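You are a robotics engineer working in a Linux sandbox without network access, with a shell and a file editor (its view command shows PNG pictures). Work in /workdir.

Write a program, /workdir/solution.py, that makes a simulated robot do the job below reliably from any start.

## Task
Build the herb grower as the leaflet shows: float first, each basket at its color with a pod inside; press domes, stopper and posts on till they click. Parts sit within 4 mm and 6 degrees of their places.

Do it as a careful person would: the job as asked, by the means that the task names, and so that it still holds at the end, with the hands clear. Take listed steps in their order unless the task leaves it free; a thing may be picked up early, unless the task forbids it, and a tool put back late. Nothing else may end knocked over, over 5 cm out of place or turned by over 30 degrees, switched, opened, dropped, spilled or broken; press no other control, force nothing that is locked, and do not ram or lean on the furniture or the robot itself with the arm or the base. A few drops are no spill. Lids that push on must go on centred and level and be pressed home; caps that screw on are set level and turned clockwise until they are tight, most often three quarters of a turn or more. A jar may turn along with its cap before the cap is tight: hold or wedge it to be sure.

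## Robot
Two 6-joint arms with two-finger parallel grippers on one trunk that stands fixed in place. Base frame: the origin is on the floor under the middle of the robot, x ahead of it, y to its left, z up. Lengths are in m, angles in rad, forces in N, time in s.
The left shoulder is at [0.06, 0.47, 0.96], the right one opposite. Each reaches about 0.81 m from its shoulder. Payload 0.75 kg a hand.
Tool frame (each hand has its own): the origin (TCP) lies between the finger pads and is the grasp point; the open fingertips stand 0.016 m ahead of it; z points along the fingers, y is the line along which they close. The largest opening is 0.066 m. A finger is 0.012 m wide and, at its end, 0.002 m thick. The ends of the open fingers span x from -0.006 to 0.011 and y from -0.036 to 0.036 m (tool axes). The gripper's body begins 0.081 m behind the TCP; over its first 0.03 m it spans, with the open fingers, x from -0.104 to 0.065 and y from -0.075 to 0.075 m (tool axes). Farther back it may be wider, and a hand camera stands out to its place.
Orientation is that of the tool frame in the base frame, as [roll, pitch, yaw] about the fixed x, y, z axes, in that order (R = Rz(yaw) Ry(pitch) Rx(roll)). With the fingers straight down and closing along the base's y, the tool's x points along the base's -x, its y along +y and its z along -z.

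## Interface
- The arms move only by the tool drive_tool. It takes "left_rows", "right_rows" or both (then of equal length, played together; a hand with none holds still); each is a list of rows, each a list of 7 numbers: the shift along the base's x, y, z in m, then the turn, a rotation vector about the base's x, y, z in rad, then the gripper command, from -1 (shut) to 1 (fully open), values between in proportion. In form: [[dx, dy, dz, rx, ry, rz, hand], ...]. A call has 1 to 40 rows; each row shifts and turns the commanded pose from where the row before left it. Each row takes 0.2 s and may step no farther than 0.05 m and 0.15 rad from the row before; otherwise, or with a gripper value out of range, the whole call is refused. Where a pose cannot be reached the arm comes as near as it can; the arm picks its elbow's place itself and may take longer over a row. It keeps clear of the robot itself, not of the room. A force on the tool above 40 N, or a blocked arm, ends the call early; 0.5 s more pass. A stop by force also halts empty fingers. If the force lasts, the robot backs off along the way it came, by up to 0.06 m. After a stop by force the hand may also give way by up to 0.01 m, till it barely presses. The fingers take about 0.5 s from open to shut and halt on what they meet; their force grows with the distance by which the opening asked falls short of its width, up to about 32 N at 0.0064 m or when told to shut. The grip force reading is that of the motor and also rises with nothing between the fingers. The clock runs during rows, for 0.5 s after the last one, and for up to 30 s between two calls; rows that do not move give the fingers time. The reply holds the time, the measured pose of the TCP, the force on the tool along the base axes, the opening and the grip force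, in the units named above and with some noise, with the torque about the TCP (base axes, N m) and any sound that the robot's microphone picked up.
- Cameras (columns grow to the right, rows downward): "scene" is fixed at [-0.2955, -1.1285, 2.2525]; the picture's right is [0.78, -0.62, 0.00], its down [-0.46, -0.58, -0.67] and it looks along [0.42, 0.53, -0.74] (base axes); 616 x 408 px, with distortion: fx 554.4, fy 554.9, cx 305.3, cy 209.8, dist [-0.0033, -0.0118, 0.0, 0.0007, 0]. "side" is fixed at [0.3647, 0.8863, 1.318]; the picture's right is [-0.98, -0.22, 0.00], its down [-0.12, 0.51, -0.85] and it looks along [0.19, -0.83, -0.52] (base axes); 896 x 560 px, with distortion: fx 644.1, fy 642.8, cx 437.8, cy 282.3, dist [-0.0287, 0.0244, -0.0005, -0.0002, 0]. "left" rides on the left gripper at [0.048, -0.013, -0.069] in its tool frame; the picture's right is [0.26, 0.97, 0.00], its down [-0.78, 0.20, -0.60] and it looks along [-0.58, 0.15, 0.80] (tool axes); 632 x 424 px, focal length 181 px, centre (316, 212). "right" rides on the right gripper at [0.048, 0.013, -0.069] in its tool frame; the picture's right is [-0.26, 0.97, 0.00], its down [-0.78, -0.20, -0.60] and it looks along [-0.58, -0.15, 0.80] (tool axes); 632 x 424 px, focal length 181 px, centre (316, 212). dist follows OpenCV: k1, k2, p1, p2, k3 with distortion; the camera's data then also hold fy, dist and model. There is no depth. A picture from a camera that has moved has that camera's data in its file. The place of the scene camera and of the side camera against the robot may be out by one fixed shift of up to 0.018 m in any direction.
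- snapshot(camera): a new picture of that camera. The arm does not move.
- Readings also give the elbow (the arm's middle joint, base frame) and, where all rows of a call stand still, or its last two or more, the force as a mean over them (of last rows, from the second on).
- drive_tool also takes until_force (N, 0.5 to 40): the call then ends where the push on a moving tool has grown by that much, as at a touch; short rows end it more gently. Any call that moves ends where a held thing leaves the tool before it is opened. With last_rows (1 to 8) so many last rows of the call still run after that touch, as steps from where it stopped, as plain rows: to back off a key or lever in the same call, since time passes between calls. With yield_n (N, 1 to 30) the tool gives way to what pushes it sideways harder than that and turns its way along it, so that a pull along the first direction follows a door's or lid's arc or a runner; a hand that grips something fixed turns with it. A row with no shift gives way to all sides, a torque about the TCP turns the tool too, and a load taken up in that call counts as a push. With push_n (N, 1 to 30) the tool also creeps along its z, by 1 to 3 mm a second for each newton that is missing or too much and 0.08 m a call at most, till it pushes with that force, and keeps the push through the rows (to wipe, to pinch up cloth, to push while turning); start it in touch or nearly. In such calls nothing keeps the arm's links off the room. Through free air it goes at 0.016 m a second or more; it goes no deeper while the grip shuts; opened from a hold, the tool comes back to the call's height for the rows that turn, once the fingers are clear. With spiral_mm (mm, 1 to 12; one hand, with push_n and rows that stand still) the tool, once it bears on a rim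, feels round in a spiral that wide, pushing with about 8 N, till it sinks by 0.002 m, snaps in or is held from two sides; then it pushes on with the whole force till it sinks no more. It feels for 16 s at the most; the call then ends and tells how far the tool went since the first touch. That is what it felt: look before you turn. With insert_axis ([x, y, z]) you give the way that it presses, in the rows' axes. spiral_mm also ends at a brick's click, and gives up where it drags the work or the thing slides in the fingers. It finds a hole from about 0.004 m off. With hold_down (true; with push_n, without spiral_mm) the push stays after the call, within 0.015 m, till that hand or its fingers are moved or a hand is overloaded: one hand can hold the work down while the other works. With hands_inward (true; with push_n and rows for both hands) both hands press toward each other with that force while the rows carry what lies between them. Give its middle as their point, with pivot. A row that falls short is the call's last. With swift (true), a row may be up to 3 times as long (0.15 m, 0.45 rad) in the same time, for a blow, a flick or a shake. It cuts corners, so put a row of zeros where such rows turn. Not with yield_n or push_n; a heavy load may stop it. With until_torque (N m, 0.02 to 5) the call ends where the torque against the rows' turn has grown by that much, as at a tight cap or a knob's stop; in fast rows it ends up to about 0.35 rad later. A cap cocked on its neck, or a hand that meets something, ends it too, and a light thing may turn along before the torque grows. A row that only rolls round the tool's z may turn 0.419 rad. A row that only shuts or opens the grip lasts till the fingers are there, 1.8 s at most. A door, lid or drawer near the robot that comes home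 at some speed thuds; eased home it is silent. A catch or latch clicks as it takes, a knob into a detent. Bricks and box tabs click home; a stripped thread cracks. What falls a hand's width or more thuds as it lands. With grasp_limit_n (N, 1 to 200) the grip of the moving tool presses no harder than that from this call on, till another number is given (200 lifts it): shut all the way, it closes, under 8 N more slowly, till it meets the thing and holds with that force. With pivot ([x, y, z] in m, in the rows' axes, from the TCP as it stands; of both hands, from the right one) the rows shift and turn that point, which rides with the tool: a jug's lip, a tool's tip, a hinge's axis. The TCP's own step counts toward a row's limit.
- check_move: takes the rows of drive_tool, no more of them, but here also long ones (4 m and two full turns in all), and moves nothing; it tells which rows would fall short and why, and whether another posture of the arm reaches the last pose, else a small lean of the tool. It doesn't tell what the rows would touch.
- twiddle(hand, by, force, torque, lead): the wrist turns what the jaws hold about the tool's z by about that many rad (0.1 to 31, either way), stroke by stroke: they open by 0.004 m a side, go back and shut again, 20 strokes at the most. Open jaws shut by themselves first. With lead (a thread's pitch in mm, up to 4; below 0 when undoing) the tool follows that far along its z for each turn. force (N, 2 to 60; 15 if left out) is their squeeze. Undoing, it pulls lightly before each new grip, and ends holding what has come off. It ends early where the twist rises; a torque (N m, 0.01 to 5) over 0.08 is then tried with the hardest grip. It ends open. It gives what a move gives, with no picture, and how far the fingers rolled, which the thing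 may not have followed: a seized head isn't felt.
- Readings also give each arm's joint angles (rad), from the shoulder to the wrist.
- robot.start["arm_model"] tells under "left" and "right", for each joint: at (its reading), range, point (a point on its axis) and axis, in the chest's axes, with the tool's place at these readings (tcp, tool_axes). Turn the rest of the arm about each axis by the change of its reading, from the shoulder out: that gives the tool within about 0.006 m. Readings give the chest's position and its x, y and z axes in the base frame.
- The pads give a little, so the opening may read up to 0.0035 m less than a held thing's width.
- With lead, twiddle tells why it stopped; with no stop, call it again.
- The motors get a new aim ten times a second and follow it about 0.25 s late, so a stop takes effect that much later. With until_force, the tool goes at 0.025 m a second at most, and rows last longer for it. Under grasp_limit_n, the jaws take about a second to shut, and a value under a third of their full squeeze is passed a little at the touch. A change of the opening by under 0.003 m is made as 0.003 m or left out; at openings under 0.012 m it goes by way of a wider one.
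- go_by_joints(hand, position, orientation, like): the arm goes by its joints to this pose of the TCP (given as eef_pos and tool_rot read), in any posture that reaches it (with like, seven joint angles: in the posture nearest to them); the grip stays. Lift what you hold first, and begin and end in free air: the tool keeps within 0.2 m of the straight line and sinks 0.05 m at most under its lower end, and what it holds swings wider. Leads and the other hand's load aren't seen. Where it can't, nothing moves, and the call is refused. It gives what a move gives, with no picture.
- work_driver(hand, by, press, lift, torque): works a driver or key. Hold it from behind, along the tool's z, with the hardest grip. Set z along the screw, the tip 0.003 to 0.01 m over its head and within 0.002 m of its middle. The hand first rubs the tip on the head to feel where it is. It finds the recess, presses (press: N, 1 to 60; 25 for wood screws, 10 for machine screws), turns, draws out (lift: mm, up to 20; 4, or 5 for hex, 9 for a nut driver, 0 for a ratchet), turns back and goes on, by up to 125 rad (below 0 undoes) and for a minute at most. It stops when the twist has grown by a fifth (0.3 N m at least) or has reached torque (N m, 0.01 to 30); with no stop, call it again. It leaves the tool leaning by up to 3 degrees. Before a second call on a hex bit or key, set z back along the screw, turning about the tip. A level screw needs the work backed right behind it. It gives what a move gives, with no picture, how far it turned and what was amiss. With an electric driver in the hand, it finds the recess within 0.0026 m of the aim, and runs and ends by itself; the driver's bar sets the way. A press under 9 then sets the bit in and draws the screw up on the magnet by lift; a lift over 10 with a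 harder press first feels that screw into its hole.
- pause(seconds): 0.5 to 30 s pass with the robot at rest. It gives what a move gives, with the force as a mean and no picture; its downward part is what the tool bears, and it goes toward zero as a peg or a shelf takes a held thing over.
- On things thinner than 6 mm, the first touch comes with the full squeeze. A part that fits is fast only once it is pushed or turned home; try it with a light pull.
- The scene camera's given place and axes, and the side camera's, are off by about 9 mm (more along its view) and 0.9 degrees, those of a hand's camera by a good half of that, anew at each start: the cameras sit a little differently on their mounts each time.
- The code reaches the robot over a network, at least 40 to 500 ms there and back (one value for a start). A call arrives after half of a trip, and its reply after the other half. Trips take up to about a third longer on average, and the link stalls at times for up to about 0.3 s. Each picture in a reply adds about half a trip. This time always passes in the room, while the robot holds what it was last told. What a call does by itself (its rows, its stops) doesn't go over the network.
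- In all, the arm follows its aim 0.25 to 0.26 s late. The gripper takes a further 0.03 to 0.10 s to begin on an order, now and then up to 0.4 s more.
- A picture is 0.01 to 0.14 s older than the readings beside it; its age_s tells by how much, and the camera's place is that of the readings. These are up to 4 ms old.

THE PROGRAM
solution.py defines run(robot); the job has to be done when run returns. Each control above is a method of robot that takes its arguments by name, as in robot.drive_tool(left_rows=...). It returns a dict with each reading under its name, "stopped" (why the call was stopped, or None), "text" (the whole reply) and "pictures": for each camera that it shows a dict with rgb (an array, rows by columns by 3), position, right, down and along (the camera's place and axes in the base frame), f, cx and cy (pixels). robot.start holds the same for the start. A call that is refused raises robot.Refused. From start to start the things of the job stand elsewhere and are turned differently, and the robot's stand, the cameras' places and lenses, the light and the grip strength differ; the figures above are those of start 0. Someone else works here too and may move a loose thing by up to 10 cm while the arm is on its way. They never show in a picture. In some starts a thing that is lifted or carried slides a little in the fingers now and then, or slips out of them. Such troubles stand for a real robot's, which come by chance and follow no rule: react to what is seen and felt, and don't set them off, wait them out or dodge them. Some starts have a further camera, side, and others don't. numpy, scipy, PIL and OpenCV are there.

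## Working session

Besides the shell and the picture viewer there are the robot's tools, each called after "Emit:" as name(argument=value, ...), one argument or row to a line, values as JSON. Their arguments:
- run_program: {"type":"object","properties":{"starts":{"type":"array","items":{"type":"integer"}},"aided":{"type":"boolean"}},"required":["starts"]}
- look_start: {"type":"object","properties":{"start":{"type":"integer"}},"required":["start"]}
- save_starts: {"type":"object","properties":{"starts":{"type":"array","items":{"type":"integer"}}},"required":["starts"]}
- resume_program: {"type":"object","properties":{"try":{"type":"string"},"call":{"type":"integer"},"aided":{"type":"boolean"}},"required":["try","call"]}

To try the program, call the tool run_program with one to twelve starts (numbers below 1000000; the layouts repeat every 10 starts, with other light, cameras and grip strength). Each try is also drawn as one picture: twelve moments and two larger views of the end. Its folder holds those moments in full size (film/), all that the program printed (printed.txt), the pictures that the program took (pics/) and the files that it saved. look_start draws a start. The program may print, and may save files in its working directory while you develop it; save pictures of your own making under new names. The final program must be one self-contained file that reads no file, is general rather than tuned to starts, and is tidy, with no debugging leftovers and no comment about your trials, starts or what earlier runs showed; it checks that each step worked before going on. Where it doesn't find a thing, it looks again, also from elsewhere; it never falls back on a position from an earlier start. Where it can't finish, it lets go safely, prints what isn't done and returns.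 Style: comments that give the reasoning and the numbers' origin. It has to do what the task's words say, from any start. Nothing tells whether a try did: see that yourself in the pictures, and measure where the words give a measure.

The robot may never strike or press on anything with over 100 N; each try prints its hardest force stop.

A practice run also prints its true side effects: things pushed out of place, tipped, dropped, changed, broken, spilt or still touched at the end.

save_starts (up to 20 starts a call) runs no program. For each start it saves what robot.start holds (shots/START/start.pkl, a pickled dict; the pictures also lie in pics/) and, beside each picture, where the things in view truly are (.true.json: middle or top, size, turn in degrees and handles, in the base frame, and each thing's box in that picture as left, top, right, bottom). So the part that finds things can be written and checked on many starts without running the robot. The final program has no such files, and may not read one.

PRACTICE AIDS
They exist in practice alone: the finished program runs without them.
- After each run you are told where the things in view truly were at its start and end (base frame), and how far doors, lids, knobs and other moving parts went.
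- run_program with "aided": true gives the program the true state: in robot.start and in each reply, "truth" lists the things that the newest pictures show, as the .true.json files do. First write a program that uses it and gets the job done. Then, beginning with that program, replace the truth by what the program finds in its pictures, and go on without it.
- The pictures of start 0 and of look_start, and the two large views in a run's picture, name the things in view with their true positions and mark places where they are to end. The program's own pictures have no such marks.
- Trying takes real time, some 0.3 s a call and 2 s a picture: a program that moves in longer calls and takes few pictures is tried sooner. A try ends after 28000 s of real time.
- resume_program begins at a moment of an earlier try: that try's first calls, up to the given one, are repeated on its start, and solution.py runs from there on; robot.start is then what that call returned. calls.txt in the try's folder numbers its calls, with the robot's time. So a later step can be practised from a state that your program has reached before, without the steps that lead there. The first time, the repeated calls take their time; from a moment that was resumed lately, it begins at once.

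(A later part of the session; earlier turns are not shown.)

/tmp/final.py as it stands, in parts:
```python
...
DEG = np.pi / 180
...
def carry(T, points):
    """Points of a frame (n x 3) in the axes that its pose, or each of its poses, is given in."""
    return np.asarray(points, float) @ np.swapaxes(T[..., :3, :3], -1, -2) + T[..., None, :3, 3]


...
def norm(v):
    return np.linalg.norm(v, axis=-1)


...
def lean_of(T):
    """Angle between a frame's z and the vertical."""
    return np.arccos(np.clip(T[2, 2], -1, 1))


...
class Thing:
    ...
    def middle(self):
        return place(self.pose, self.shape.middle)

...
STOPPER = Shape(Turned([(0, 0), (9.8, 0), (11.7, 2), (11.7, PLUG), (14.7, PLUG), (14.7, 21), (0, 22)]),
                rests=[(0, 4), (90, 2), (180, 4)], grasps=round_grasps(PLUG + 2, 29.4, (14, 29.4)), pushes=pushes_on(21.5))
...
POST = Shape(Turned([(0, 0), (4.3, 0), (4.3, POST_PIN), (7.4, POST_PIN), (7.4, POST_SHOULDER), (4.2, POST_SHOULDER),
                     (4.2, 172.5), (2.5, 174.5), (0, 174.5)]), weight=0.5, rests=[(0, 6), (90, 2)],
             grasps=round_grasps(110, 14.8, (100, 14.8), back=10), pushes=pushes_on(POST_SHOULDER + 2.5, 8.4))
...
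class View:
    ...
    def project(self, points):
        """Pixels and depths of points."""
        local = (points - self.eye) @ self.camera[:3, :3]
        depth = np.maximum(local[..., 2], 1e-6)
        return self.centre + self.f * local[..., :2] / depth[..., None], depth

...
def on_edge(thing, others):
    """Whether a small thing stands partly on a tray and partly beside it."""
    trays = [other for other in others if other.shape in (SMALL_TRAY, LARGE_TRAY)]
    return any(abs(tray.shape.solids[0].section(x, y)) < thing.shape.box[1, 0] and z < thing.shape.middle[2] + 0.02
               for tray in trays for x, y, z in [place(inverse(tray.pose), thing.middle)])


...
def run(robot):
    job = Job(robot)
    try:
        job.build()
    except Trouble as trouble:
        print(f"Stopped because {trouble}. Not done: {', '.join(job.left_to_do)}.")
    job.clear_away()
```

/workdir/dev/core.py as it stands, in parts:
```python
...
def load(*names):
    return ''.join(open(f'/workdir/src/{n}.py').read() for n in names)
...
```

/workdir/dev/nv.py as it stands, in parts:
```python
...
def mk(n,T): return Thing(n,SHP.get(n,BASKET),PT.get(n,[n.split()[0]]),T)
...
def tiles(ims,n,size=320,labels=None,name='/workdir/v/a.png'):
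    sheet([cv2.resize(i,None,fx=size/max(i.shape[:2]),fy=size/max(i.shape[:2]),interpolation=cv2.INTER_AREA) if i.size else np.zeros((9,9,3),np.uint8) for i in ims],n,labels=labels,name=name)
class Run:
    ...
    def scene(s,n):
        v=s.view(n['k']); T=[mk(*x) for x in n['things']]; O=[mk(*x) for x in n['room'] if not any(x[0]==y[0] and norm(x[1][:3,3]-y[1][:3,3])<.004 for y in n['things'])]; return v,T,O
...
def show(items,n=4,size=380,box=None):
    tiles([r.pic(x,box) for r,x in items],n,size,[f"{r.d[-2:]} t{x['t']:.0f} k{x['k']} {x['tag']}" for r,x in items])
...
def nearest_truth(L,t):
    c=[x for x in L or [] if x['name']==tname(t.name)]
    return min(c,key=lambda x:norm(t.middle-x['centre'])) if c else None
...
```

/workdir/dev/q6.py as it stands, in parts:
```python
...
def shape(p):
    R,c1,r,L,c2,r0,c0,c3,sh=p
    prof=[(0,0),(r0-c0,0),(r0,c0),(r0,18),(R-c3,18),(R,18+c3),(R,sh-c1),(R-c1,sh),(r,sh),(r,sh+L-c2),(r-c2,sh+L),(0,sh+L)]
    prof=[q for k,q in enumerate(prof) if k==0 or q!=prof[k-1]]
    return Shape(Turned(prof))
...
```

```bash
cd /workdir && awk '$1>=1240 && $1<=1620' runs/020_start356/out.txt | cut -c1-190 | head -150
```

```text
1249 locate dome 0.64 0.81 lean 3.98 [372.8 -80.8 766.9] [0.3 1.  0.5]
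1249   [148] inspect
1249   [148] inspect
1249 confirm dome 0.19 1 [ 1.4 -0.4  1.5] [0.  0.  0.1]
1249 pick dome left 2.11
1264 locate dome 0.6 0.8 lean 4.09 [372.6 -80.5 768.1] [-0.3  0.3  1.2]
1264   [150] inspect
1264   [150] inspect
1264 confirm dome 0.13 1 [-1.6  0.2  0.1] [ 0.   0.  -0.2]
1264 pick dome left 1.71
1269 confirm dome 0.64 1 [-0.4 -0.7  0. ] [0.  0.  0.2]
1269   [151] hover
1276 down [ 1.4 -1.1  3.1 -8.1 -3.8  1.9] tilt 20.0
1278 down [ 0.1  1.8 -1.3  2.2 -2.   1.1] tilt 20.0
1281 down [ 1.4  0.4  0.6 -1.3 -6.1  0.6] tilt 20.0
1283 shut dome 39.9 41.0 28.8 [ 2.  -0.1  0.3 -3.5 -8.2  0. ]
1285 in hand dome 0 0.59 0.34 first 0.59 0.34 [1.  0.  1.1] [-0.1  0.1  0. ] w 39.9
1285   [152] held
1285 picked dome askew False False -1.1 0.59
1285 place dome left True 1.4
1291 in hand dome 0 0.7 0.79 first 0.7 0.79 [ 1.5 -0.1  1.6] [-1.6  0.1  0.5] w 39.9
1291   [153] held
1291 confirm deck 0.91 1 [0.1 0.1 0.2] [0.1 0.1 0.1]
1291 confirm green basket 0.9 0.76 [-0.   0.4 -0. ] [ 0.  -0.  -1.3]
1291   [153] line up
1296 above (0, 0) [-0.3 -0.2 18.1 -0.6 -0.5  0.1] tilt 19.75
1297 lower 6.0 10.69 [ 1.3  0.6 10.7 -2.9 -7.9 -1.3] [4.5, -2.5, 9.0]
1299 lower 6.0 10.49 [  1.4   0.6  10.5  -2.4 -10.8   0.5] [3.1, -0.7, 8.9]
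1299 short 10.49 [  1.4   0.6  10.5  -2.4 -10.8   0.5]
1302 in hand dome 0 0.65 0.8 first 0.65 0.8 [ 1.2 -0.   1.3] [ 1.8 -0.3 -0.6] w 39.9
1302   [154] held
1302 confirm deck 0.83 1 [-0.4  0.9  1. ] [0.2 0.1 0. ]
1302 confirm green basket 0.89 0.81 [-0.1  0.1 -0. ] [ 0.   0.  -1.3]
1302   [154] line up
1304 above (0, 0) [-0.6 -0.  18.4 -0.3 -1.8 -3.2] tilt 19.36
1306 lower 6.0 6.41 [-0.6 -1.2  6.4  1.1  3.4 -3.1] [3.3, -0.7, 5.2]
1307 lower 1.5 2.5 [ 0.4 -0.9  2.5 -2.6  1.7  3.5] [3.1, -0.9, 4.4]
1309 lower -3.0 0.47 [ 1.2 -1.   0.5 -4.1 -5.8  4.5] [2.6, -1.7, 7.0]
1310 press 4.5 [ 0.5 -0.3 -0.9 -5.8  0.5  6.4] [7.1, -2.7, 11.9] 39.9
1311 press 9.0 [  0.1  -0.6  -1.5 -14.3   4.7   8.6] [0.9, 0.0, 17.2] 39.9
1313    ! 601 heard: snap
1313 press 13.5 [ -0.6  -0.6  -2.3 -21.6  11.3  23.3] [10.5, -2.3, 23.8] 39.9
1315 short -1.09 [  0.4  -1.3  -1.1 -24.5   4.8  29. ]
1320 ===== dome on the purple basket
1334 locate dome 0.58 0.56 lean 7.19 [518.7 -84.4 766.5] [ 41.3 -18.2   0.7]
1334   [156] inspect
1334   [156] inspect
1334 confirm dome 0.55 1 [-0.6 -0.2 -1.2] [ 0.   0.  -0.1]
1334 pick dome right 2.0
1339 confirm dome 0.62 1 [-0.  -0.5  0. ] [-1.8  1.9 -0.8]
1339   [157] hover
1344 down [ 0.   0.6 -0.5 -0.8  0.3  3.7] tilt 7.51
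1346 shut dome 41.2 41.0 29.1 [-0.1  0.8 -0.8  1.7  0.   5.2]
1348 in hand dome 0 0.55 0.23 first 0.55 0.23 [0.  0.1 0.1] [-0.7  0.3 -0.2] w 41.2
1348   [158] held
1348 picked dome askew True True 0.2 0.55
1348 place dome right False 1.88
1361 in hand dome 0 0.64 0.33 first 0.64 0.33 [ 2.4 -0.3  1.2] [1.2 0.1 0.4] w 41.2
1361   [159] held
1365 lower 3.0 5.5 [ 0.7  2.   5.5 10.2 -6.7 -3.4] [-5.2, -7.5, 4.2]
1366 lower -2.5 2.18 [ 2.1  2.3  2.2  8.9 -9.1  8.1] [-10.0, -16.1, 7.1]
1366 set down [ 2.1  2.3  2.2  8.9 -9.1  8.1] [378.  -24.  747.2]
1372 confirm dome 0.61 1 [ 0.2  0.3 -0. ] [ 0.  -0.   0.5]
1372   [160] set down
1372 pick dome left 1.42
1388 locate dome 0.56 0.82 lean 8.85 [380.1 -20.1 764.6] [-0.6  0.9  0.7]
1388   [162] inspect
1388   [162] inspect
1388 confirm stopper 0.6 0.71 [-0.1 -1.2  0. ] [-0.1 -2.3  0.2]
1388 pick dome left 1.14
1393 confirm dome 0.65 1 [ 0.6 -0.6 -0. ] [ 0.6  2.4 -0.5]
1393   [163] hover
1400 down [-1.2  3.1 -6.8  4.9  0.3 -1.8] tilt 1.58
1403 down [-0.1  0.8 -3.8 -0.3 -0.8 -1. ] tilt 1.58
1405 down [ 0.8 -0.2  1.  -2.  -1.9 -0.7] tilt 1.58
1407 shut dome 40.1 41.0 28.9 [ 0.6  0.3 -2.3 -0.3 -0.8 -0.9]
1409 in hand dome 0 0.41 0.38 first 0.41 0.38 [-1.1 -0.  -1.1] [-0.7 -0.5 -0. ] w 40.1
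1409   [164] held
1409 picked dome askew False True -0.9 0.41
1409 place dome left True 0.94
1415 in hand dome 12 0.62 0.47 first 0.43 0.59 [ 1.5 -0.1  5.4] [ -0.9 -26.4   0.2] w 40.1
1415   [165] held
1415 confirm deck 0.94 1 [ 1.1 -1.3 -0.6] [-0.1  0.1 -0.1]
1415 confirm purple basket 0.91 0.77 [0.3 0.3 0. ] [ 0.   0.  -1.1]
1415   [165] line up
1415 TROUBLE there is no free way for the left arm
1417 place dome left True 1.22
1427 in hand dome 0 0.54 0.17 first 0.54 0.17 [0.7 0.1 0.5] [-0.8 -0.1 -0.4] w 40.1
1427   [166] held
1427 confirm deck 0.95 1 [-0.2  0.4 -1.3] [-0.1 -0.2 -0. ]
1427 confirm purple basket 0.9 0.77 [0.2 0.1 0. ] [ 0.   0.  -1.1]
1427   [166] line up
1432 above (0, 0) [ 0.9 -0.2 19.1 -0.8 -2.7 -0.7] tilt 16.56
1434 lower 6.0 6.23 [-0.3  0.3  6.2 -0.6 -1.9  2.5] [0.9, -1.3, 4.1]
1435 lower 1.5 2.34 [-0.2  0.1  2.3 -0.4 -2.7  3. ] [3.4, -1.8, 4.9]
1436 lower -3.0 -0.76 [-0.1  0.2 -0.8 -1.4 -2.3  2.5] [-3.4, 1.1, 6.1]
1438 press 4.5 [ 0.3 -0.1 -0.3 -6.6 -0.7 -0.7] [10.0, -5.9, 13.0] 40.1
1439 press 9.0 [  0.3  -0.5  -0.4 -16.9  15.3  18.7] [-0.4, 2.0, 16.3] 40.1
1442 press 13.5 [ -2.7  -1.   -1.9 -50.   26.7  37.6] [9.8, -3.1, 12.1] 40.1
1443 short -2.19 [ -3.7   0.   -1.8 -52.4  26.7  44.8]
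1452 confirm deck 0.91 1 [-1.1 -0.1 -0.8] [0.  0.  0.2]
1452   [167] push
1455 lower 3.0 8.32 [ 1.1 -0.2  8.3 -4.  -4.5  2. ] [6.4, -3.6, 12.1]
1456 lower 3.0 8.25 [  2.1  -0.7   8.3  -6.9 -10.9   1.7] [10.6, -4.2, 11.8]
1456 pushed dome [  2.1  -0.7   8.3  -6.9 -10.9   1.7]
1458 TROUBLE the dome does not click
1465 confirm deck 0.95 1 [-0.1 -0.   0.8] [ 0.1  0.1 -0.1]
1465 locate dome 0.73 0.44 lean 20.01 [576.2 242.1 833.6] [-3.3 -1.5  0.5]
1465   [169] inspect
1465   [169] inspect
1465 seated? dome [-3.3 -1.5 -0.3] 20.01 [-13.5  -3. ]
1465 pick dome left 1.08
1469 confirm dome 0.61 1 [ 0.6  1.6 -0.2] [ 1.8  1.9 -0.6]
1469   [170] hover
1474 down [ 2.2 -0.5  1.1 -3.8  0.9  1.4] tilt 9.44
1477 down [ 0.2  0.2  0.4  0.9 -4.2 -0.2] tilt 9.44
1478 shut dome 39.5 41.0 28.8 [ 0.  -0.3 -0.3 -1.2 -4.4 -1.3]
1485 in hand dome 5 0.55 0.0 first 0.35 0.0 [ 0.1  0.3 -0.4] [  0.1 -37.9  -0. ] w 39.5
1485   [171] held
1485 picked dome askew True True -1.5 0.55
1485 place dome left False 1.86
1492 in hand dome 0 0.35 0.0 first 0.35 0.0 [-0.4 -0.9  0.7] [0.9 0.1 0.1] w 39.5
1492   [172] held
1496 lower 3.0 7.07 [-0.3  0.8  7.1 -5.  -2.1 -0.8] [0.3, 1.3, 11.4]
1498 lower 3.0 7.09 [-0.   0.5  7.1 -3.4 -0.6  0.4] [-11.2, 15.2, 10.3]
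1498 set down [-0.   0.5  7.1 -3.4 -0.6  0.4] [362.   56.  739.2]
1503 confirm dome 0.43 1 [-0.2  1.8 -0. ] [-0. -0.  0.]
1503   [173] set down
1503 pick dome left 1.4
1512   weak dome 0.49 0.01 [362.8  57.5 757.1]
1512   weak dome 0.33 0.0 [392.9   4.1 727.6]
1512   weak dome 0.17 0.0 [392.6   3.8 765.4]
1512   weak dome 0.17 0.0 [392.6   3.8 765.4]
1512   [175] inspect
1512   [175] inspect
1525   weak dome 0.39 0.0 [363.3  57.4 756.7]
1525   weak dome 0.28 0.0 [445.2 123.7 729.5]
1525   weak dome 0.11 0.19 [521.3 -65.4 764.6]
1525   weak dome 0.12 0.15 [517.3 -65.1 765.9]
1525   weak dome 0.22 0.0 [368.4 -18.1 729.5]
1525   weak dome 0.12 0.0 [378.4  -8.6 759.6]
1525   weak dome 0.0 0.0 [517.  -81.1 726.6]
1525   weak dome 0.0 0.0 [490.  -84.1 726.6]
1525   [178] inspect
1525   [178] inspect
1525   [178] inspect
1615   weak dome 0.53 0.0 [362.7  59.  758.1]
1615   weak dome 0.36 0.0 [374.3 454.2 732.1]
1615   weak dome 0.27 0.0 [377.2 -29.4 763.5]
1615   weak dome 0.0 0.0 [546.  -51.  726.6]
```

```bash
cd /workdir && python dev/tr.py 020_start356 1320 1505 dome "purple" 'locate|in hand|shut|set down|lower|press|confirm dome|pushed|short' | cut -c1-200; cat dev/nv.py
```

```text
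1334 locate dome 0.58 0.56 lean 7.19 [518.7 -84.4 766.5] [ 41.3 -18.2   0.7]   TRUE [34. 39. 33.] tilt 0 at [623. 280. 834.]
1334 confirm dome 0.55 1 [-0.6 -0.2 -1.2] [ 0.   0.  -0.1]   TRUE [34. 39. 33.] tilt 0 at [623. 280. 834.]
1339 confirm dome 0.62 1 [-0.  -0.5  0. ] [-1.8  1.9 -0.8]   TRUE [34. 39. 33.] tilt 0 at [623. 280. 834.]
1346 shut dome 41.2 41.0 29.1 [-0.1  0.8 -0.8  1.7  0.   5.2]   TRUE [34. 39. 33.] tilt 0 at [623. 280. 834.]
1348 in hand dome 0 0.55 0.23 first 0.55 0.23 [0.  0.1 0.1] [-0.7  0.3 -0.2] w 41.2   TRUE [34. 39. 33.] tilt 0 at [623. 280. 834.]
1361 in hand dome 0 0.64 0.33 first 0.64 0.33 [ 2.4 -0.3  1.2] [1.2 0.1 0.4] w 41.2   TRUE [34. 39. 33.] tilt 0 at [623. 280. 834.]
1365 lower 3.0 5.5 [ 0.7  2.   5.5 10.2 -6.7 -3.4] [-5.2, -7.5, 4.2]   TRUE [34. 39. 33.] tilt 0 at [623. 280. 834.]
1366 lower -2.5 2.18 [ 2.1  2.3  2.2  8.9 -9.1  8.1] [-10.0, -16.1, 7.1]   TRUE [34. 39. 33.] tilt 0 at [623. 280. 834.]
1366 set down [ 2.1  2.3  2.2  8.9 -9.1  8.1] [378.  -24.  747.2]   TRUE [34. 39. 33.] tilt 0 at [623. 280. 834.]
1372 confirm dome 0.61 1 [ 0.2  0.3 -0. ] [ 0.  -0.   0.5]   TRUE [34. 39. 33.] tilt 0 at [623. 280. 834.]
1372   [160] set down   TRUE [34. 39. 33.] tilt 0 at [623. 280. 834.]
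1388 locate dome 0.56 0.82 lean 8.85 [380.1 -20.1 764.6] [-0.6  0.9  0.7]   TRUE [34. 39. 33.] tilt 0 at [623. 280. 834.]
1393 confirm dome 0.65 1 [ 0.6 -0.6 -0. ] [ 0.6  2.4 -0.5]   TRUE [34. 39. 33.] tilt 0 at [623. 280. 834.]
1407 shut dome 40.1 41.0 28.9 [ 0.6  0.3 -2.3 -0.3 -0.8 -0.9]   TRUE [34. 39. 33.] tilt 0 at [623. 280. 834.]
1409 in hand dome 0 0.41 0.38 first 0.41 0.38 [-1.1 -0.  -1.1] [-0.7 -0.5 -0. ] w 40.1   TRUE [34. 39. 33.] tilt 0 at [623. 280. 834.]
1415 in hand dome 12 0.62 0.47 first 0.43 0.59 [ 1.5 -0.1  5.4] [ -0.9 -26.4   0.2] w 40.1   TRUE [34. 39. 33.] tilt 0 at [623. 280. 834.]
1427 in hand dome 0 0.54 0.17 first 0.54 0.17 [0.7 0.1 0.5] [-0.8 -0.1 -0.4] w 40.1   TRUE [34. 39. 33.] tilt 0 at [623. 280. 834.]
1434 lower 6.0 6.23 [-0.3  0.3  6.2 -0.6 -1.9  2.5] [0.9, -1.3, 4.1]   TRUE [-4. -2. 47.] tilt 18 at [585. 239. 848.]
1435 lower 1.5 2.34 [-0.2  0.1  2.3 -0.4 -2.7  3. ] [3.4, -1.8, 4.9]   TRUE [-4. -2. 43.] tilt 18 at [585. 239. 844.]
1436 lower -3.0 -0.76 [-0.1  0.2 -0.8 -1.4 -2.3  2.5] [-3.4, 1.1, 6.1]   TRUE [-4. -3. 40.] tilt 18 at [585. 239. 841.]
1438 press 4.5 [ 0.3 -0.1 -0.3 -6.6 -0.7 -0.7] [10.0, -5.9, 13.0] 40.1   TRUE [-4. -2. 40.] tilt 18 at [585. 239. 841.]
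1439 press 9.0 [  0.3  -0.5  -0.4 -16.9  15.3  18.7] [-0.4, 2.0, 16.3] 40.1   TRUE [-4. -3. 40.] tilt 18 at [585. 238. 841.]
1442 press 13.5 [ -2.7  -1.   -1.9 -50.   26.7  37.6] [9.8, -3.1, 12.1] 40.1   TRUE [-5. -3. 39.] tilt 19 at [582. 238. 840.]
1443 short -2.19 [ -3.7   0.   -1.8 -52.4  26.7  44.8]   TRUE [-5. -3. 39.] tilt 19 at [581. 238. 840.]
1455 lower 3.0 8.32 [ 1.1 -0.2  8.3 -4.  -4.5  2. ] [6.4, -3.6, 12.1]   TRUE [-4. -2. 39.] tilt 18 at [583. 238. 840.]
1456 lower 3.0 8.25 [  2.1  -0.7   8.3  -6.9 -10.9   1.7] [10.6, -4.2, 11.8]   TRUE [-5. -2. 39.] tilt 18 at [583. 238. 840.]
1456 pushed dome [  2.1  -0.7   8.3  -6.9 -10.9   1.7]   TRUE [-5. -2. 39.] tilt 18 at [583. 238. 840.]
1465 locate dome 0.73 0.44 lean 20.01 [576.2 242.1 833.6] [-3.3 -1.5  0.5]   TRUE [-5. -2. 39.] tilt 18 at [583. 238. 840.]
1469 confirm dome 0.61 1 [ 0.6  1.6 -0.2] [ 1.8  1.9 -0.6]   TRUE [-5. -2. 39.] tilt 18 at [583. 238. 840.]
1478 shut dome 39.5 41.0 28.8 [ 0.  -0.3 -0.3 -1.2 -4.4 -1.3]   TRUE [-52.  -9.  13.] tilt 136 at [533. 230. 833.]
1485 in hand dome 5 0.55 0.0 first 0.35 0.0 [ 0.1  0.3 -0.4] [  0.1 -37.9  -0. ] w 39.5   TRUE [-46.  -5. -59.] tilt 137 at [534. 233. 833.]
1492 in hand dome 0 0.35 0.0 first 0.35 0.0 [-0.4 -0.9  0.7] [0.9 0.1 0.1] w 39.5   TRUE [ 195. -121.   -6.] tilt 0 at [564. -66. 764.]
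1496 lower 3.0 7.07 [-0.3  0.8  7.1 -5.  -2.1 -0.8] [0.3, 1.3, 11.4]   TRUE [ 198. -120.    6.] tilt 0 at [564. -66. 764.]
1498 lower 3.0 7.09 [-0.   0.5  7.1 -3.4 -0.6  0.4] [-11.2, 15.2, 10.3]   TRUE [ 198. -119.    6.] tilt 0 at [564. -66. 764.]
1498 set down [-0.   0.5  7.1 -3.4 -0.6  0.4] [362.   56.  739.2]   TRUE [ 198. -119.    6.] tilt 0 at [564. -66. 764.]
1503 confirm dome 0.43 1 [-0.2  1.8 -0. ] [-0. -0.  0.]   TRUE [ 198. -123.    6.] tilt 0 at [564. -66. 764.]
1503   [173] set down   TRUE [ 198. -123.    6.] tilt 0 at [564. -66. 764.]
# note viewer / replay: N=Run('008_start39'); N.view(k) = View of picture k; N.show([note numbers])
import sys,os,pickle,time
sys.path.insert(0,'/workdir/dev'); sys.path.insert(0,'/workdir')
import util; from util import sheet
from core import load,FakeRobot
exec(load('a_head','b_arm','c_shape','c_parts','c_view','d_calib','e_fit','e_find','f_room','g_plan','h_eyes','i_hands'))
np.set_printoptions(precision=1,suppress=True,linewidth=200)
def say(*a): print(*[round(float(x),2) if isinstance(x,(float,np.floating)) else x for x in a])
def note(*a): pass
SHP={'trough':TROUGH,'deck':DECK,'lamp bar':LAMP,'float':FLOAT,'stopper':STOPPER,'pod':POD,'dome':DOME,'post':POST,'small tray':SMALL_TRAY,'large tray':LARGE_TRAY,'leaflet':LEAFLET}
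PT={'trough':['white'],'deck':['bamboo'],'lamp bar':['white'],'float':['cork','orange'],'stopper':['blue'],'pod':['peat'],'dome':['clear'],'post':[],'small tray':['grey','clear'],'large tray':['grey','clear','bamboo'],'leaflet':['white']}
TN={'stoneware trough':'trough','level float':'float','planting deck':'deck','peat pod':'pod','humidity dome':'dome'}
def mk(n,T): return Thing(n,SHP.get(n,BASKET),PT.get(n,[n.split()[0]]),T)
def draw(v,things,others=(),k=3,box=None):
    im=cv2.resize(v.rgb,None,fx=k,fy=k,interpolation=cv2.INTER_CUBIC); im=(255*(im/255.)**.8).astype(np.uint8)
    cs,_=cv2.findContours(cv2.resize(v.clear,None,fx=k,fy=k,interpolation=0),cv2.RETR_LIST,1); cv2.drawContours(im,cs,-1,(255,0,255),1)
    for t in things:
        p,n=v.edges(t,[*things,*others])
        if len(p)==0: continue
        uv=v.project(p)[0]; off,sure,sc=v.steps_near(p,n,1)
        for a,o,s in zip(uv,off,sure): cv2.circle(im,tuple(np.int32((a+.5)*k*8-4)),10,(0,255,0) if abs(o)<1 and s>.5 else (255,255,0) if s>.5 else (0,200,255),-1,cv2.LINE_AA,3)
    if box is not None:
        t=things[0] if box is True or isinstance(box,(int,float)) else box; m=8 if box is True or not isinstance(box,(int,float)) else box
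        uv=v.project(carry(t.pose,t.shape.skin))[0]; lo=np.clip(uv.min(0)-m,0,[600,400]).astype(int)*k; hi=np.clip(uv.max(0)+m,20,[632,424]).astype(int)*k; im=im[lo[1]:hi[1],lo[0]:hi[0]]
    return im
def tiles(ims,n,size=320,labels=None,name='/workdir/v/a.png'):
    sheet([cv2.resize(i,None,fx=size/max(i.shape[:2]),fy=size/max(i.shape[:2]),interpolation=cv2.INTER_AREA) if i.size else np.zeros((9,9,3),np.uint8) for i in ims],n,labels=labels,name=name)
class Run:
    def __init__(s,d):
        s.d=d if '/' in d else '/workdir/runs/'+d; s.L=util.calls(s.d); s.P=util.pics(s.d,load=False); s.R=FakeRobot(s.L[0][2]); s.arms={h:Arm(s.R,h) for h in('left','right')}; s.N=[]; s.V={}
        if os.path.exists(s.d+'/notes.pkl'):
            f=open(s.d+'/notes.pkl','rb')
            while True:
                try: s.N.append(pickle.load(f))
                except Exception: break
        for h,a in s.arms.items(): a.camera_shifts=[]
        for n in s.N:
            c=[k for k in range(max(0,n['pic']-25),min(n['pic']+1,len(s.P)))]
            n['k']=min(c,key=lambda k:np.abs(np.delete(s.P[k]['read'][s.P[k]['cam']+'_joint angles'],2)-n['read']).max()-1e-4*k); a=s.arms[s.P[n['k']]['cam']]; a.errors=n['errors']; a.paints=n['paints'] if 'paints' in n else np.float32(np.array(list(PAINTS.values()))+np.r_[n['white'],0,0,0])
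    def view(s,k):
        if k not in s.V:
            p=dict(s.P[k]); p['rgb']=cv2.imread(p['file'])[...,::-1].copy(); a=s.arms[p['cam']]; a.take_reading(p['read']); s.R.snapshot=lambda camera:{'pictures':{camera:p},'text':''}
            s.V[k]=v=a.look(); v.k=k; v.t=p['read']['time_s']
        return s.V[k]
    def find(s,tag='',name='',t0=0,t1=1e9): return [n for n in s.N if tag in n['tag'] and t0<=n['t']<=t1 and (not name or any(name in x for x,_ in n['things'][:1]))]
    def scene(s,n):
        v=s.view(n['k']); T=[mk(*x) for x in n['things']]; O=[mk(*x) for x in n['room'] if not any(x[0]==y[0] and norm(x[1][:3,3]-y[1][:3,3])<.004 for y in n['things'])]; return v,T,O
    def pic(s,n,box=None):
        v,T,O=s.scene(n); return draw(v,T,O,box=box)
    def truth(s,k,name):
        return [t for t in s.P[k]['truth'] or [] if name.split()[0] in t['name']]
def show(items,n=4,size=380,box=None):
    tiles([r.pic(x,box) for r,x in items],n,size,[f"{r.d[-2:]} t{x['t']:.0f} k{x['k']} {x['tag']}" for r,x in items])
def tname(n): return {'trough':'stoneware trough','float':'level float','deck':'planting deck','pod':'peat pod','dome':'humidity dome'}.get(n,n.replace(' basket',' seed basket'))
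def nearest_truth(L,t):
    c=[x for x in L or [] if x['name']==tname(t.name)]
    return min(c,key=lambda x:norm(t.middle-x['centre'])) if c else None
def tcentre(t): return t.middle-(.003+.001)*t.pose[:3,2]*(t.shape is DECK)-.001*t.pose[:3,2]*(t.shape in(TROUGH,LAMP))*0
def gauge(r,arm):
    """rigid map from my frame to the true one, from all close looks of this arm"""
    A=[];B=[]
    for n in r.N:
        if n['tag'] in('inspect','hover','set down','stock') and (r.P[n['k']]['cam']==arm or n['tag']=='stock'):
            for x in (n['things'] if n['tag']!='stock' else n['room']):
                t=mk(*x); tr=nearest_truth(r.P[n['k']]['truth'] if n['tag']!='stock' else r.L[0][2]['truth'],t)
                if tr and tr['tilt']<3 and norm(t.middle-tr['centre'])<.02 and (n['tag']!='stock' or (t.middle[1]>-.05)==(arm=='left')): A.append(tcentre(t)); B.append(tr['centre'])
    A,B=np.array(A),np.array(B); m=A.mean(0); J=np.concatenate([np.tile(np.eye(3),(len(A),1,1)),np.cross(np.eye(3)[None],(A-m)[:,None]).transpose(0,2,1)],2).reshape(-1,6)
    x=np.linalg.solve(J.T@J+np.diag([0,0,0,.05,.05,.003]),J.T@(B-A).ravel()); return nudged(pose(m),x)@pose(-m),np.std((B-A).ravel()-J@x)
def recal(r):
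    import pickle; E=pickle.load(open('/workdir/dev/cal.pkl','rb'))[r.d.split('/')[-1]]
    for a,e in zip(r.arms.values(),E): a.errors=e
    r.V={}
```

```bash
cd /workdir/dev && python - <<'E'
from nv import *
r=Run('020_start356')
N=[n for n in r.N if 1320<=n['t']<=1505 and n['things'] and n['things'][0][0]=='dome']
for n in N:
    t=mk(*n['things'][0]); x=nearest_truth(r.P[n['k']]['truth'],t)
    print(round(n['t']),n['tag'],n['k'],'lean',round(lean_of(t.pose)/DEG,1),(t.middle*1000).round(), x and (np.array(x['centre'])*1000).round(), x and x['tilt'])
show([(r,n) for n in N[:20]],5,300,box=25)
E
```

```text
1334 inspect 155 lean 7.2 [519. -84. 767.] [527. -88. 764.] 0
1334 inspect 156 lean 7.2 [519. -84. 767.] [527. -88. 764.] 0
1339 hover 157 lean 7.9 [519. -85. 767.] [527. -88. 764.] 0
1348 held 158 lean 8.6 [519. -86. 822.] [527. -89. 820.] 0
1361 held 159 lean 2.1 [380. -25. 793.] [386. -27. 791.] 8
1372 set down 160 lean 0.0 [381. -21. 764.] [387. -23. 764.] 0
1388 inspect 161 lean 8.8 [380. -20. 765.] [387. -23. 764.] 0
1388 inspect 162 lean 8.8 [380. -20. 765.] [387. -23. 764.] 0
1393 hover 163 lean 8.8 [381. -21. 765.] [387. -23. 764.] 0
1409 held 164 lean 8.4 [382. -21. 825.] [388. -25. 826.] 0
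1415 held 165 lean 25.8 [595. 208. 864.] [603. 206. 872.] 8
1415 line up 165 lean 25.8 [595. 208. 864.] [603. 206. 872.] 8
1427 held 166 lean 0.8 [581. 204. 868.] [585. 199. 876.] 18
1427 line up 166 lean 0.8 [581. 204. 868.] [585. 199. 876.] 18
1452 push 167 lean 0.1 [579. 244. 833.] [581. 238. 840.] 19
1465 inspect 168 lean 20.0 [576. 242. 834.] [583. 238. 840.] 18
1465 inspect 169 lean 20.0 [576. 242. 834.] [583. 238. 840.] 18
1469 hover 170 lean 17.9 [577. 244. 833.] [583. 238. 840.] 18
1485 held 171 lean 18.3 [572. 244. 906.] [534. 233. 833.] 137
1492 held 172 lean 0.3 [361.  57. 785.] [564. -66. 764.] 0
1503 set down 173 lean 0.0 [362.  58. 756.] [564. -66. 764.] 0
```

View /workdir/v/a.png

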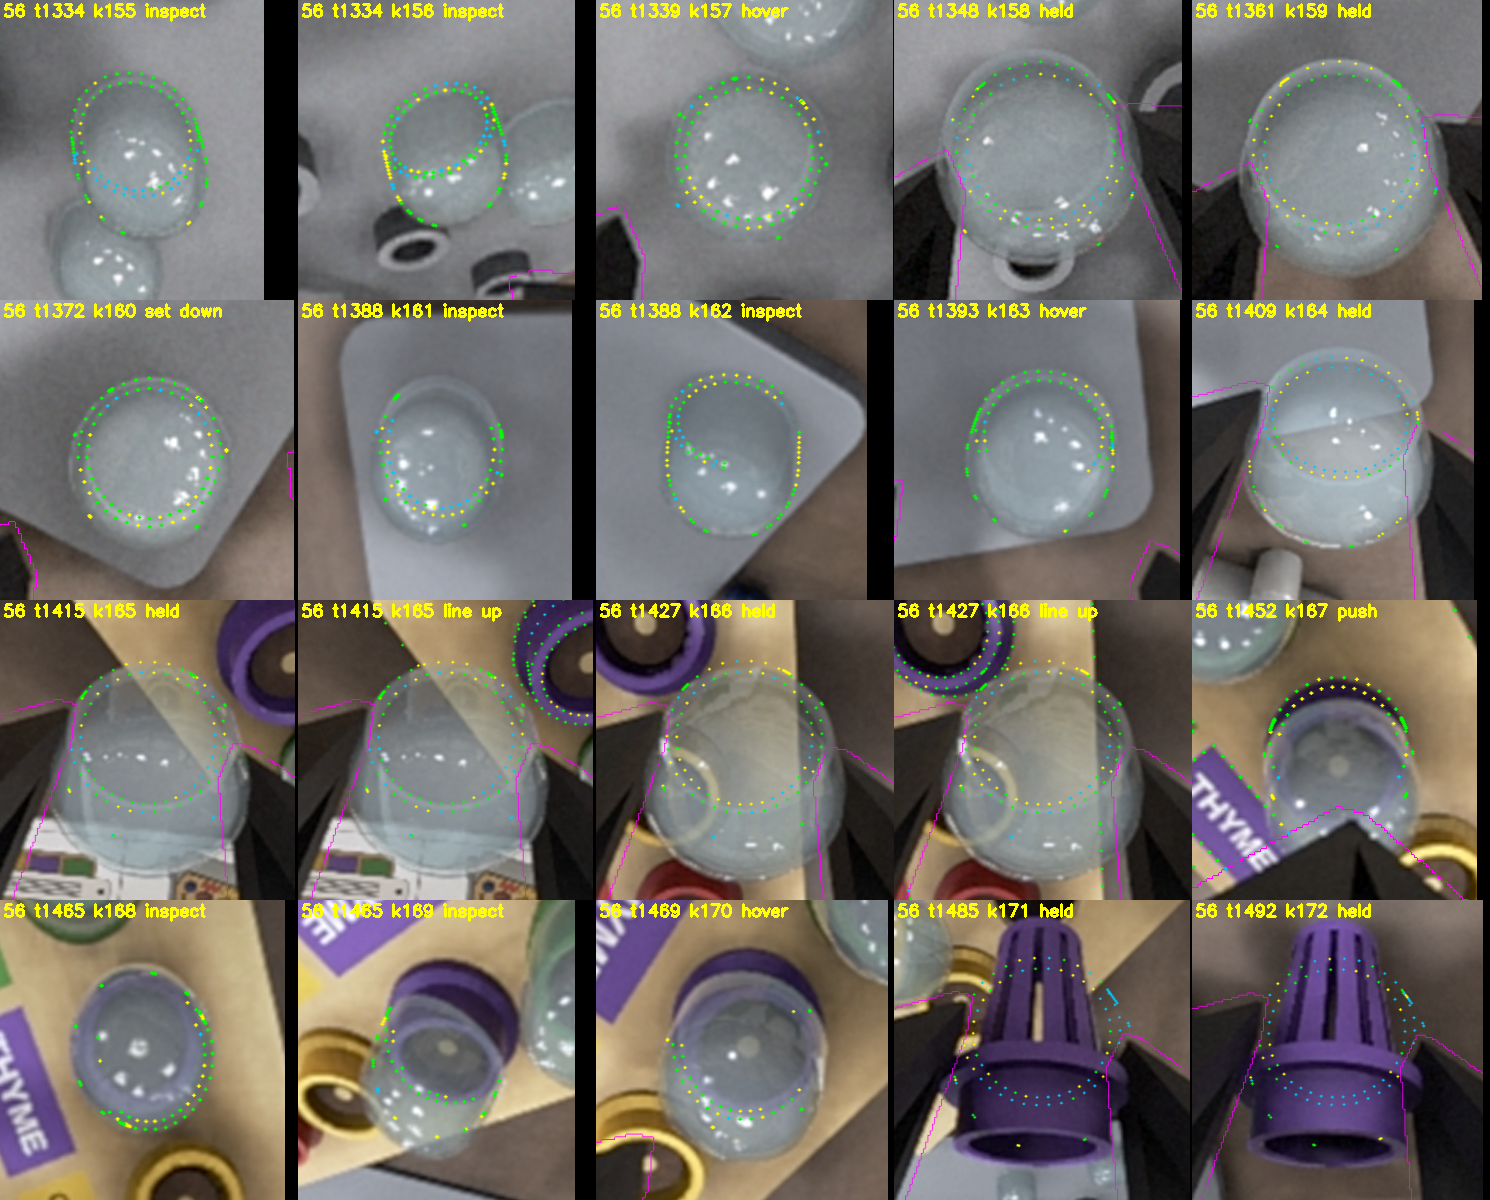

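```bash
cd /workdir/dev && cat > x1.py <<'E'
from nv import *
import glob
rows=[]
for d in sorted(glob.glob('/workdir/runs/01[5789]_start*')+glob.glob('/workdir/runs/020_start*')):
    r=Run(d); last=None
    for n in r.N:
        if n['tag'] in('inspect','hover','held','set down') and n['things']:
            t=mk(*n['things'][0])
            if not t.shape.round or t.shape in(POST,STOPPER): continue
            x=nearest_truth(r.P[n['k']]['truth'],t)
            if not x or norm(t.middle-x['centre'])>.03: continue
            O=[mk(*y) for y in n['room']]
            rows.append((d[-12:],n['t'],n['tag'],n['k'],t.name,lean_of(t.pose)/DEG,x['tilt'],on_edge(t,O),t.middle[2]-n['table'],x['centre'][2]))
pickle.dump(rows,open('x1.pkl','wb'))
E
time python x1.py && python - <<'E'
import pickle,numpy as np
R=pickle.load(open('/workdir/dev/x1.pkl','rb'))
seen=set()
for kind in('dome','basket','pod','float'):
    I=[r for r in R if kind in r[4] and r[2]=='inspect' and r[6]<60]
    I=list({(r[0],r[1]):r for r in I}.values())
    fl=[r for r in I if r[6]<3 and r[5]>5]
    print(kind,len(I),'false leans',len(fl),[(r[0][-3:],int(r[1]),round(r[5]),r[7]) for r in fl])
    print('  true tilts',[(r[0][-3:],int(r[1]),round(r[5]),r[6],int(r[7]),round(r[8]*1000)) for r in I if r[6]>=3])
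E
```

```text
dome 590 false leans 55 [('114', 1758, 8, False), ('124', 1713, 7, False), ('124', 1854, 6, False), ('134', 2034, 6, False), ('t88', 1793, 7, False), ('t89', 1868, 9, False), ('t89', 1940, 9, False), ('t89', 1972, 9, False), ('t89', 2010, 7, False), ('t89', 2047, 6, False), ('t89', 2084, 9, False), ('t89', 2123, 6, False), ('t89', 2161, 7, False), ('t89', 2198, 7, False), ('t89', 2235, 8, False), ('t89', 2274, 7, False), ('t89', 2311, 9, False), ('t89', 2379, 8, False), ('t89', 2563, 8, False), ('t89', 2601, 10, False), ('t89', 2640, 8, False), ('t89', 2679, 7, False), ('t89', 2717, 7, False), ('t89', 2923, 10, False), ('t89', 2959, 6, False), ('t89', 2990, 8, False), ('t93', 1367, 10, True), ('t93', 1698, 7, False), ('t93', 1826, 8, False), ('t95', 1262, 13, True), ('t95', 1436, 6, False), ('t95', 1559, 7, False), ('305', 1625, 7, False), ('306', 1268, 10, True), ('317', 2129, 9, False), ('317', 2141, 11, False), ('321', 2093, 6, False), ('322', 1252, 8, False), ('323', 1507, 6, False), ('343', 1316, 25, True), ('343', 1333, 17, True), ('343', 1722, 9, False), ('343', 1758, 10, False), ('344', 1437, 16, False), ('345', 1363, 8, False), ('345', 1474, 6, False), ('346', 1407, 10, False), ('347', 1629, 7, False), ('351', 1446, 9, False), ('352', 1250, 10, False), ('355', 1519, 7, False), ('356', 1334, 7, False), ('356', 1388, 9, False), ('364', 1766, 6, False), ('372', 1084, 8, False)]
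  true tilts [('114', 1370, 22, 23, 1, 23), ('114', 1387, 20, 23, 1, 25), ('124', 1551, 19, 20, 1, 23), ('124', 1568, 15, 20, 1, 24), ('134', 1560, 24, 23, 1, 21), ('134', 2177, 8, 21, 0, 94), ('t87', 1679, 23, 20, 1, 26), ('t87', 1695, 18, 20, 1, 25), ('t93', 1770, 0, 15, 0, 97), ('304', 1399, 23, 23, 1, 23), ('304', 1416, 22, 23, 1, 23), ('307', 1355, 13, 20, 1, 22), ('307', 1371, 15, 20, 1, 24), ('317', 1762, 23, 20, 1, 23), ('317', 1777, 20, 20, 1, 24), ('322', 1154, 0, 4, 0, 98), ('322', 1322, 0, 14, 0, 103), ('322', 1354, 0, 15, 0, 101), ('322', 1369, 0, 15, 0, 103), ('324', 1425, 22, 23, 1, 23), ('324', 1442, 23, 23, 1, 24), ('327', 1359, 22, 20, 1, 24), ('327', 1373, 21, 20, 1, 23), ('334', 1493, 22, 23, 1, 23), ('334', 1511, 22, 23, 1, 24), ('344', 1319, 22, 23, 1, 23), ('344', 1335, 23, 23, 1, 24), ('346', 1501, 14, 15, 0, 99), ('347', 1500, 22, 20, 1, 25), ('347', 1515, 19, 20, 1, 25), ('348', 1450, 0, 7, 0, 96), ('354', 1391, 21, 23, 1, 24), ('354', 1408, 22, 23, 1, 23), ('354', 1639, 8, 21, 0, 94), ('356', 1464, 20, 18, 0, 94), ('357', 1564, 19, 20, 1, 24), ('357', 1582, 19, 20, 1, 25), ('364', 1552, 24, 23, 1, 23), ('364', 1569, 22, 23, 1, 23)]
basket 413 false leans 1 [('355', 755, 79, False)]
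  true tilts []
pod 453 false leans 0 []
  true tilts []
float 108 false leans 1 [('t93', 221, 7, False)]
  true tilts []
real	0m24.182s
user	0m23.514s
sys	0m0.435s
```

```bash
cd /workdir && sed -n 1,128p src/c_shape.py
```

```text
# ---------------------------------------------------------------- shapes (given in mm)

def rounded(length, width, corner, x=0, y=0):
    """Outline of a rectangle with round corners."""
    angle = (np.linspace(0, 90, 7) + 90 * np.arange(4)[:, None]) * DEG
    middles = np.array([[1, 1], [-1, 1], [-1, -1], [1, -1]]) * (np.array([length, width]) / 2 - corner) + [x, y]
    return (middles[:, None] + corner * np.stack([np.cos(angle), np.sin(angle)], -1)).reshape(-1, 2)


def circle(diameter, x=0, y=0):
    return rounded(diameter, diameter, diameter / 2, x, y)


def ring(outer, inner, foot, top):
    """Profile of a tube, from its diameters and heights."""
    return [(inner / 2, foot), (outer / 2, foot), (outer / 2, top), (inner / 2, top)]


def along_outline(outline, count=None):
    """Evenly spaced points on a closed outline, and its direction at each."""
    closed = np.vstack([outline, outline[:1]]).astype(float)
    length = np.r_[0, np.cumsum(norm(np.diff(closed, axis=0)) + 1e-9)]
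    count = count or int(length[-1] / np.clip(length[-1] / 36, 2, 8))
    marks = (np.arange(count) + 0.5) * length[-1] / count
    side = np.searchsorted(length, marks) - 1
    return np.transpose([np.interp(marks, length, c) for c in closed.T]), unit(np.diff(closed, axis=0))[side]


def lines_at(outline, height):
    """An outline as sharp edges: rows of a point (m) and the edge's direction there."""
    points, directions = along_outline(outline)
    return np.c_[points * MM, np.full(len(points), height * MM), directions, np.zeros(len(points))]


class Section:
    """Signed distances (m, below 0 inside) to a plane figure: an outline with holes."""

    def __init__(self, outlines):
        corners = np.vstack(outlines)
        self.cell = 0.25 if np.ptp(corners, axis=0).min() < 60 else 0.5
        self.low = corners.min(0) - 20
        self.size = ((corners.max(0) + 20 - self.low) / self.cell).astype(int)
        inside = np.zeros(self.size[::-1], np.uint8)
        cv2.fillPoly(inside, [np.int32(np.round((o - self.low) / self.cell)) for o in outlines], 1)
        self.table = self.cell * (cv2.distanceTransform(1 - inside, cv2.DIST_L2, 5) + 0.5 * inside
                                  - cv2.distanceTransform(inside, cv2.DIST_L2, 5))

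    def __call__(self, u, v):
        u, v = (u / MM - self.low[0]) / self.cell + 0.5, (v / MM - self.low[1]) / self.cell + 0.5
        i, j = np.clip(u, 0, self.size[0] - 1), np.clip(v, 0, self.size[1] - 1)
        beyond = np.hypot(u - i, v - j)
        return MM * (self.table[j.astype(int), i.astype(int)] + 0.7 * self.cell * beyond)


class Turned:
    """A profile of (radius, height), listed outward and up, turned about an upright axis."""

    def __init__(self, profile, x=0, y=0):
        profile = np.array(profile, float)
        self.axis = np.array([x, y, 0]) * MM
        self.section = Section([np.where(profile[:, :1] == 0, profile - [15, 0], profile)])
        sides = unit(np.roll(profile, -1, 0) - profile)
        sharp = ((sides * np.roll(sides, 1, 0)).sum(1) < 0.85) & (profile[:, 0] > 0)
        self.lines = np.vstack([lines_at(circle(2 * r, x, y), z) for r, z in profile[sharp]])
        points, directions = along_outline(profile, 60)
        self.walls = np.c_[points * MM, directions][(directions[:, 1] > 0.2) & (points[:, 0] > 0)]
        self.box = np.array([[-1, -1, 0], [1, 1, 0]]) * profile[:, 0].max() + [x, y, 0]
        self.box[:, 2] = profile[:, 1].min(), profile[:, 1].max()

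    def distance(self, p):
        return self.section(np.hypot(p[..., 0] - self.axis[0], p[..., 1] - self.axis[1]), p[..., 2])

    def limbs(self, eye):
        """Where sight lines from the eye graze the round wall."""
        r, z, outward, upward = self.walls.T
        x, y, height = eye - self.axis
        cosine = (r + outward / upward * (height - z)) / max(np.hypot(x, y), 1e-6)
        rows = []
        for side in (1, -1):
            angle = np.arctan2(y, x) + side * np.arccos(np.clip(cosine, -1, 1))
            c, s = np.cos(angle), np.sin(angle)
            points = np.c_[r * c, r * s, z] + self.axis
            rows.append(np.c_[points, unit(np.cross(np.c_[upward * c, upward * s, -outward], points - eye))])
        return np.vstack(rows)[np.tile(np.abs(cosine) < 1, 2)]


class Slab:
    """An outline with holes, raised between two heights."""

    def __init__(self, foot, top, *outlines):
        self.foot, self.top, self.section = foot * MM, top * MM, Section(outlines)
        self.lines = np.vstack([lines_at(outline, top) for outline in outlines] + [lines_at(outlines[0], foot)])
        self.box = np.array([[*outlines[0].min(0), foot], [*outlines[0].max(0), top]])

    def distance(self, p):
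        flat, high = self.section(p[..., 0], p[..., 1]), np.maximum(p[..., 2] - self.top, self.foot - p[..., 2])
        return np.hypot(np.maximum(flat, 0), np.maximum(high, 0)) + np.minimum(np.maximum(flat, high), 0)

    def limbs(self, eye):
        return np.zeros((0, 6))


# A fingertip, from its outline in pictures (mm): its middle in the tool frame, and half its width.
TIP, TIP_REACH = np.array([2.4, 0, 16]), 3.4


class Grasp:
    """The tool's pose in a thing's frame, the thing's width there, how far the fingers open beforehand,
    and how much the planner shuns it."""

    def __init__(self, T, width, opening, cost=0.0):
        self.pose, self.width, self.opening, self.cost = T, width, opening, cost


def pinch(point, heading, tilt, depth, width, play=11, cost=0.0):
    """A grasp whose fingertips go by a depth beyond a point of the thing."""
    R = tool_axes(heading * DEG, tilt * DEG)
    return Grasp(pose((point - R @ (TIP - depth * UP)) * MM, R), width * MM, (width + play) * MM, cost)


def round_grasps(low, width, *girths, back=60):
    """Grasps at all angles to a round thing's axis. From its top end the corners of the fingertips
    come down to the height low, tilted back by no more than back; at the edge of the reach they may also stop short.
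    From its side or foot they take it at one of the girths, each a height and a diameter."""
    grasps = []
    for tilt, short in [(tilt, 0) for tilt in range(-back, 61, 10)] + [(35, 0), (45, 0), (45, 6), (50, 6), (55, 6)]:
```

```bash
cd /workdir/dev && python - <<'E'
from nv import *
ims=[];lab=[]
for run in('020_start357','020_start351','019_start353'):
    r=Run(run)
    N=[n for n in r.N if n['things'] and n['things'][0][0]=='dome']
    H=[n for n in N if n['tag']=='held'][2:4]; I=[n for n in N if n['tag']=='inspect'][4:6]
    for n in I+H:
        v,T,O=r.scene(n); t=T[0]
        uv=v.project(carry(t.pose,t.shape.skin))[0]; lo=np.clip(uv.min(0)-12,0,[600,400]).astype(int); hi=np.clip(uv.max(0)+12,20,[632,424]).astype(int)
        im=v.rgb[lo[1]:hi[1],lo[0]:hi[0]].astype(np.float32); a,b=np.percentile(im,[3,99]); im=np.clip((im-a)/(b-a)*255,0,255).astype(np.uint8)
        ims.append(cv2.resize(im,None,fx=6,fy=6,interpolation=cv2.INTER_CUBIC)); lab.append(f"{run[-3:]} {n['tag']} {hi-lo}")
tiles(ims,4,380,lab)
E
```

```text
(no output)
```

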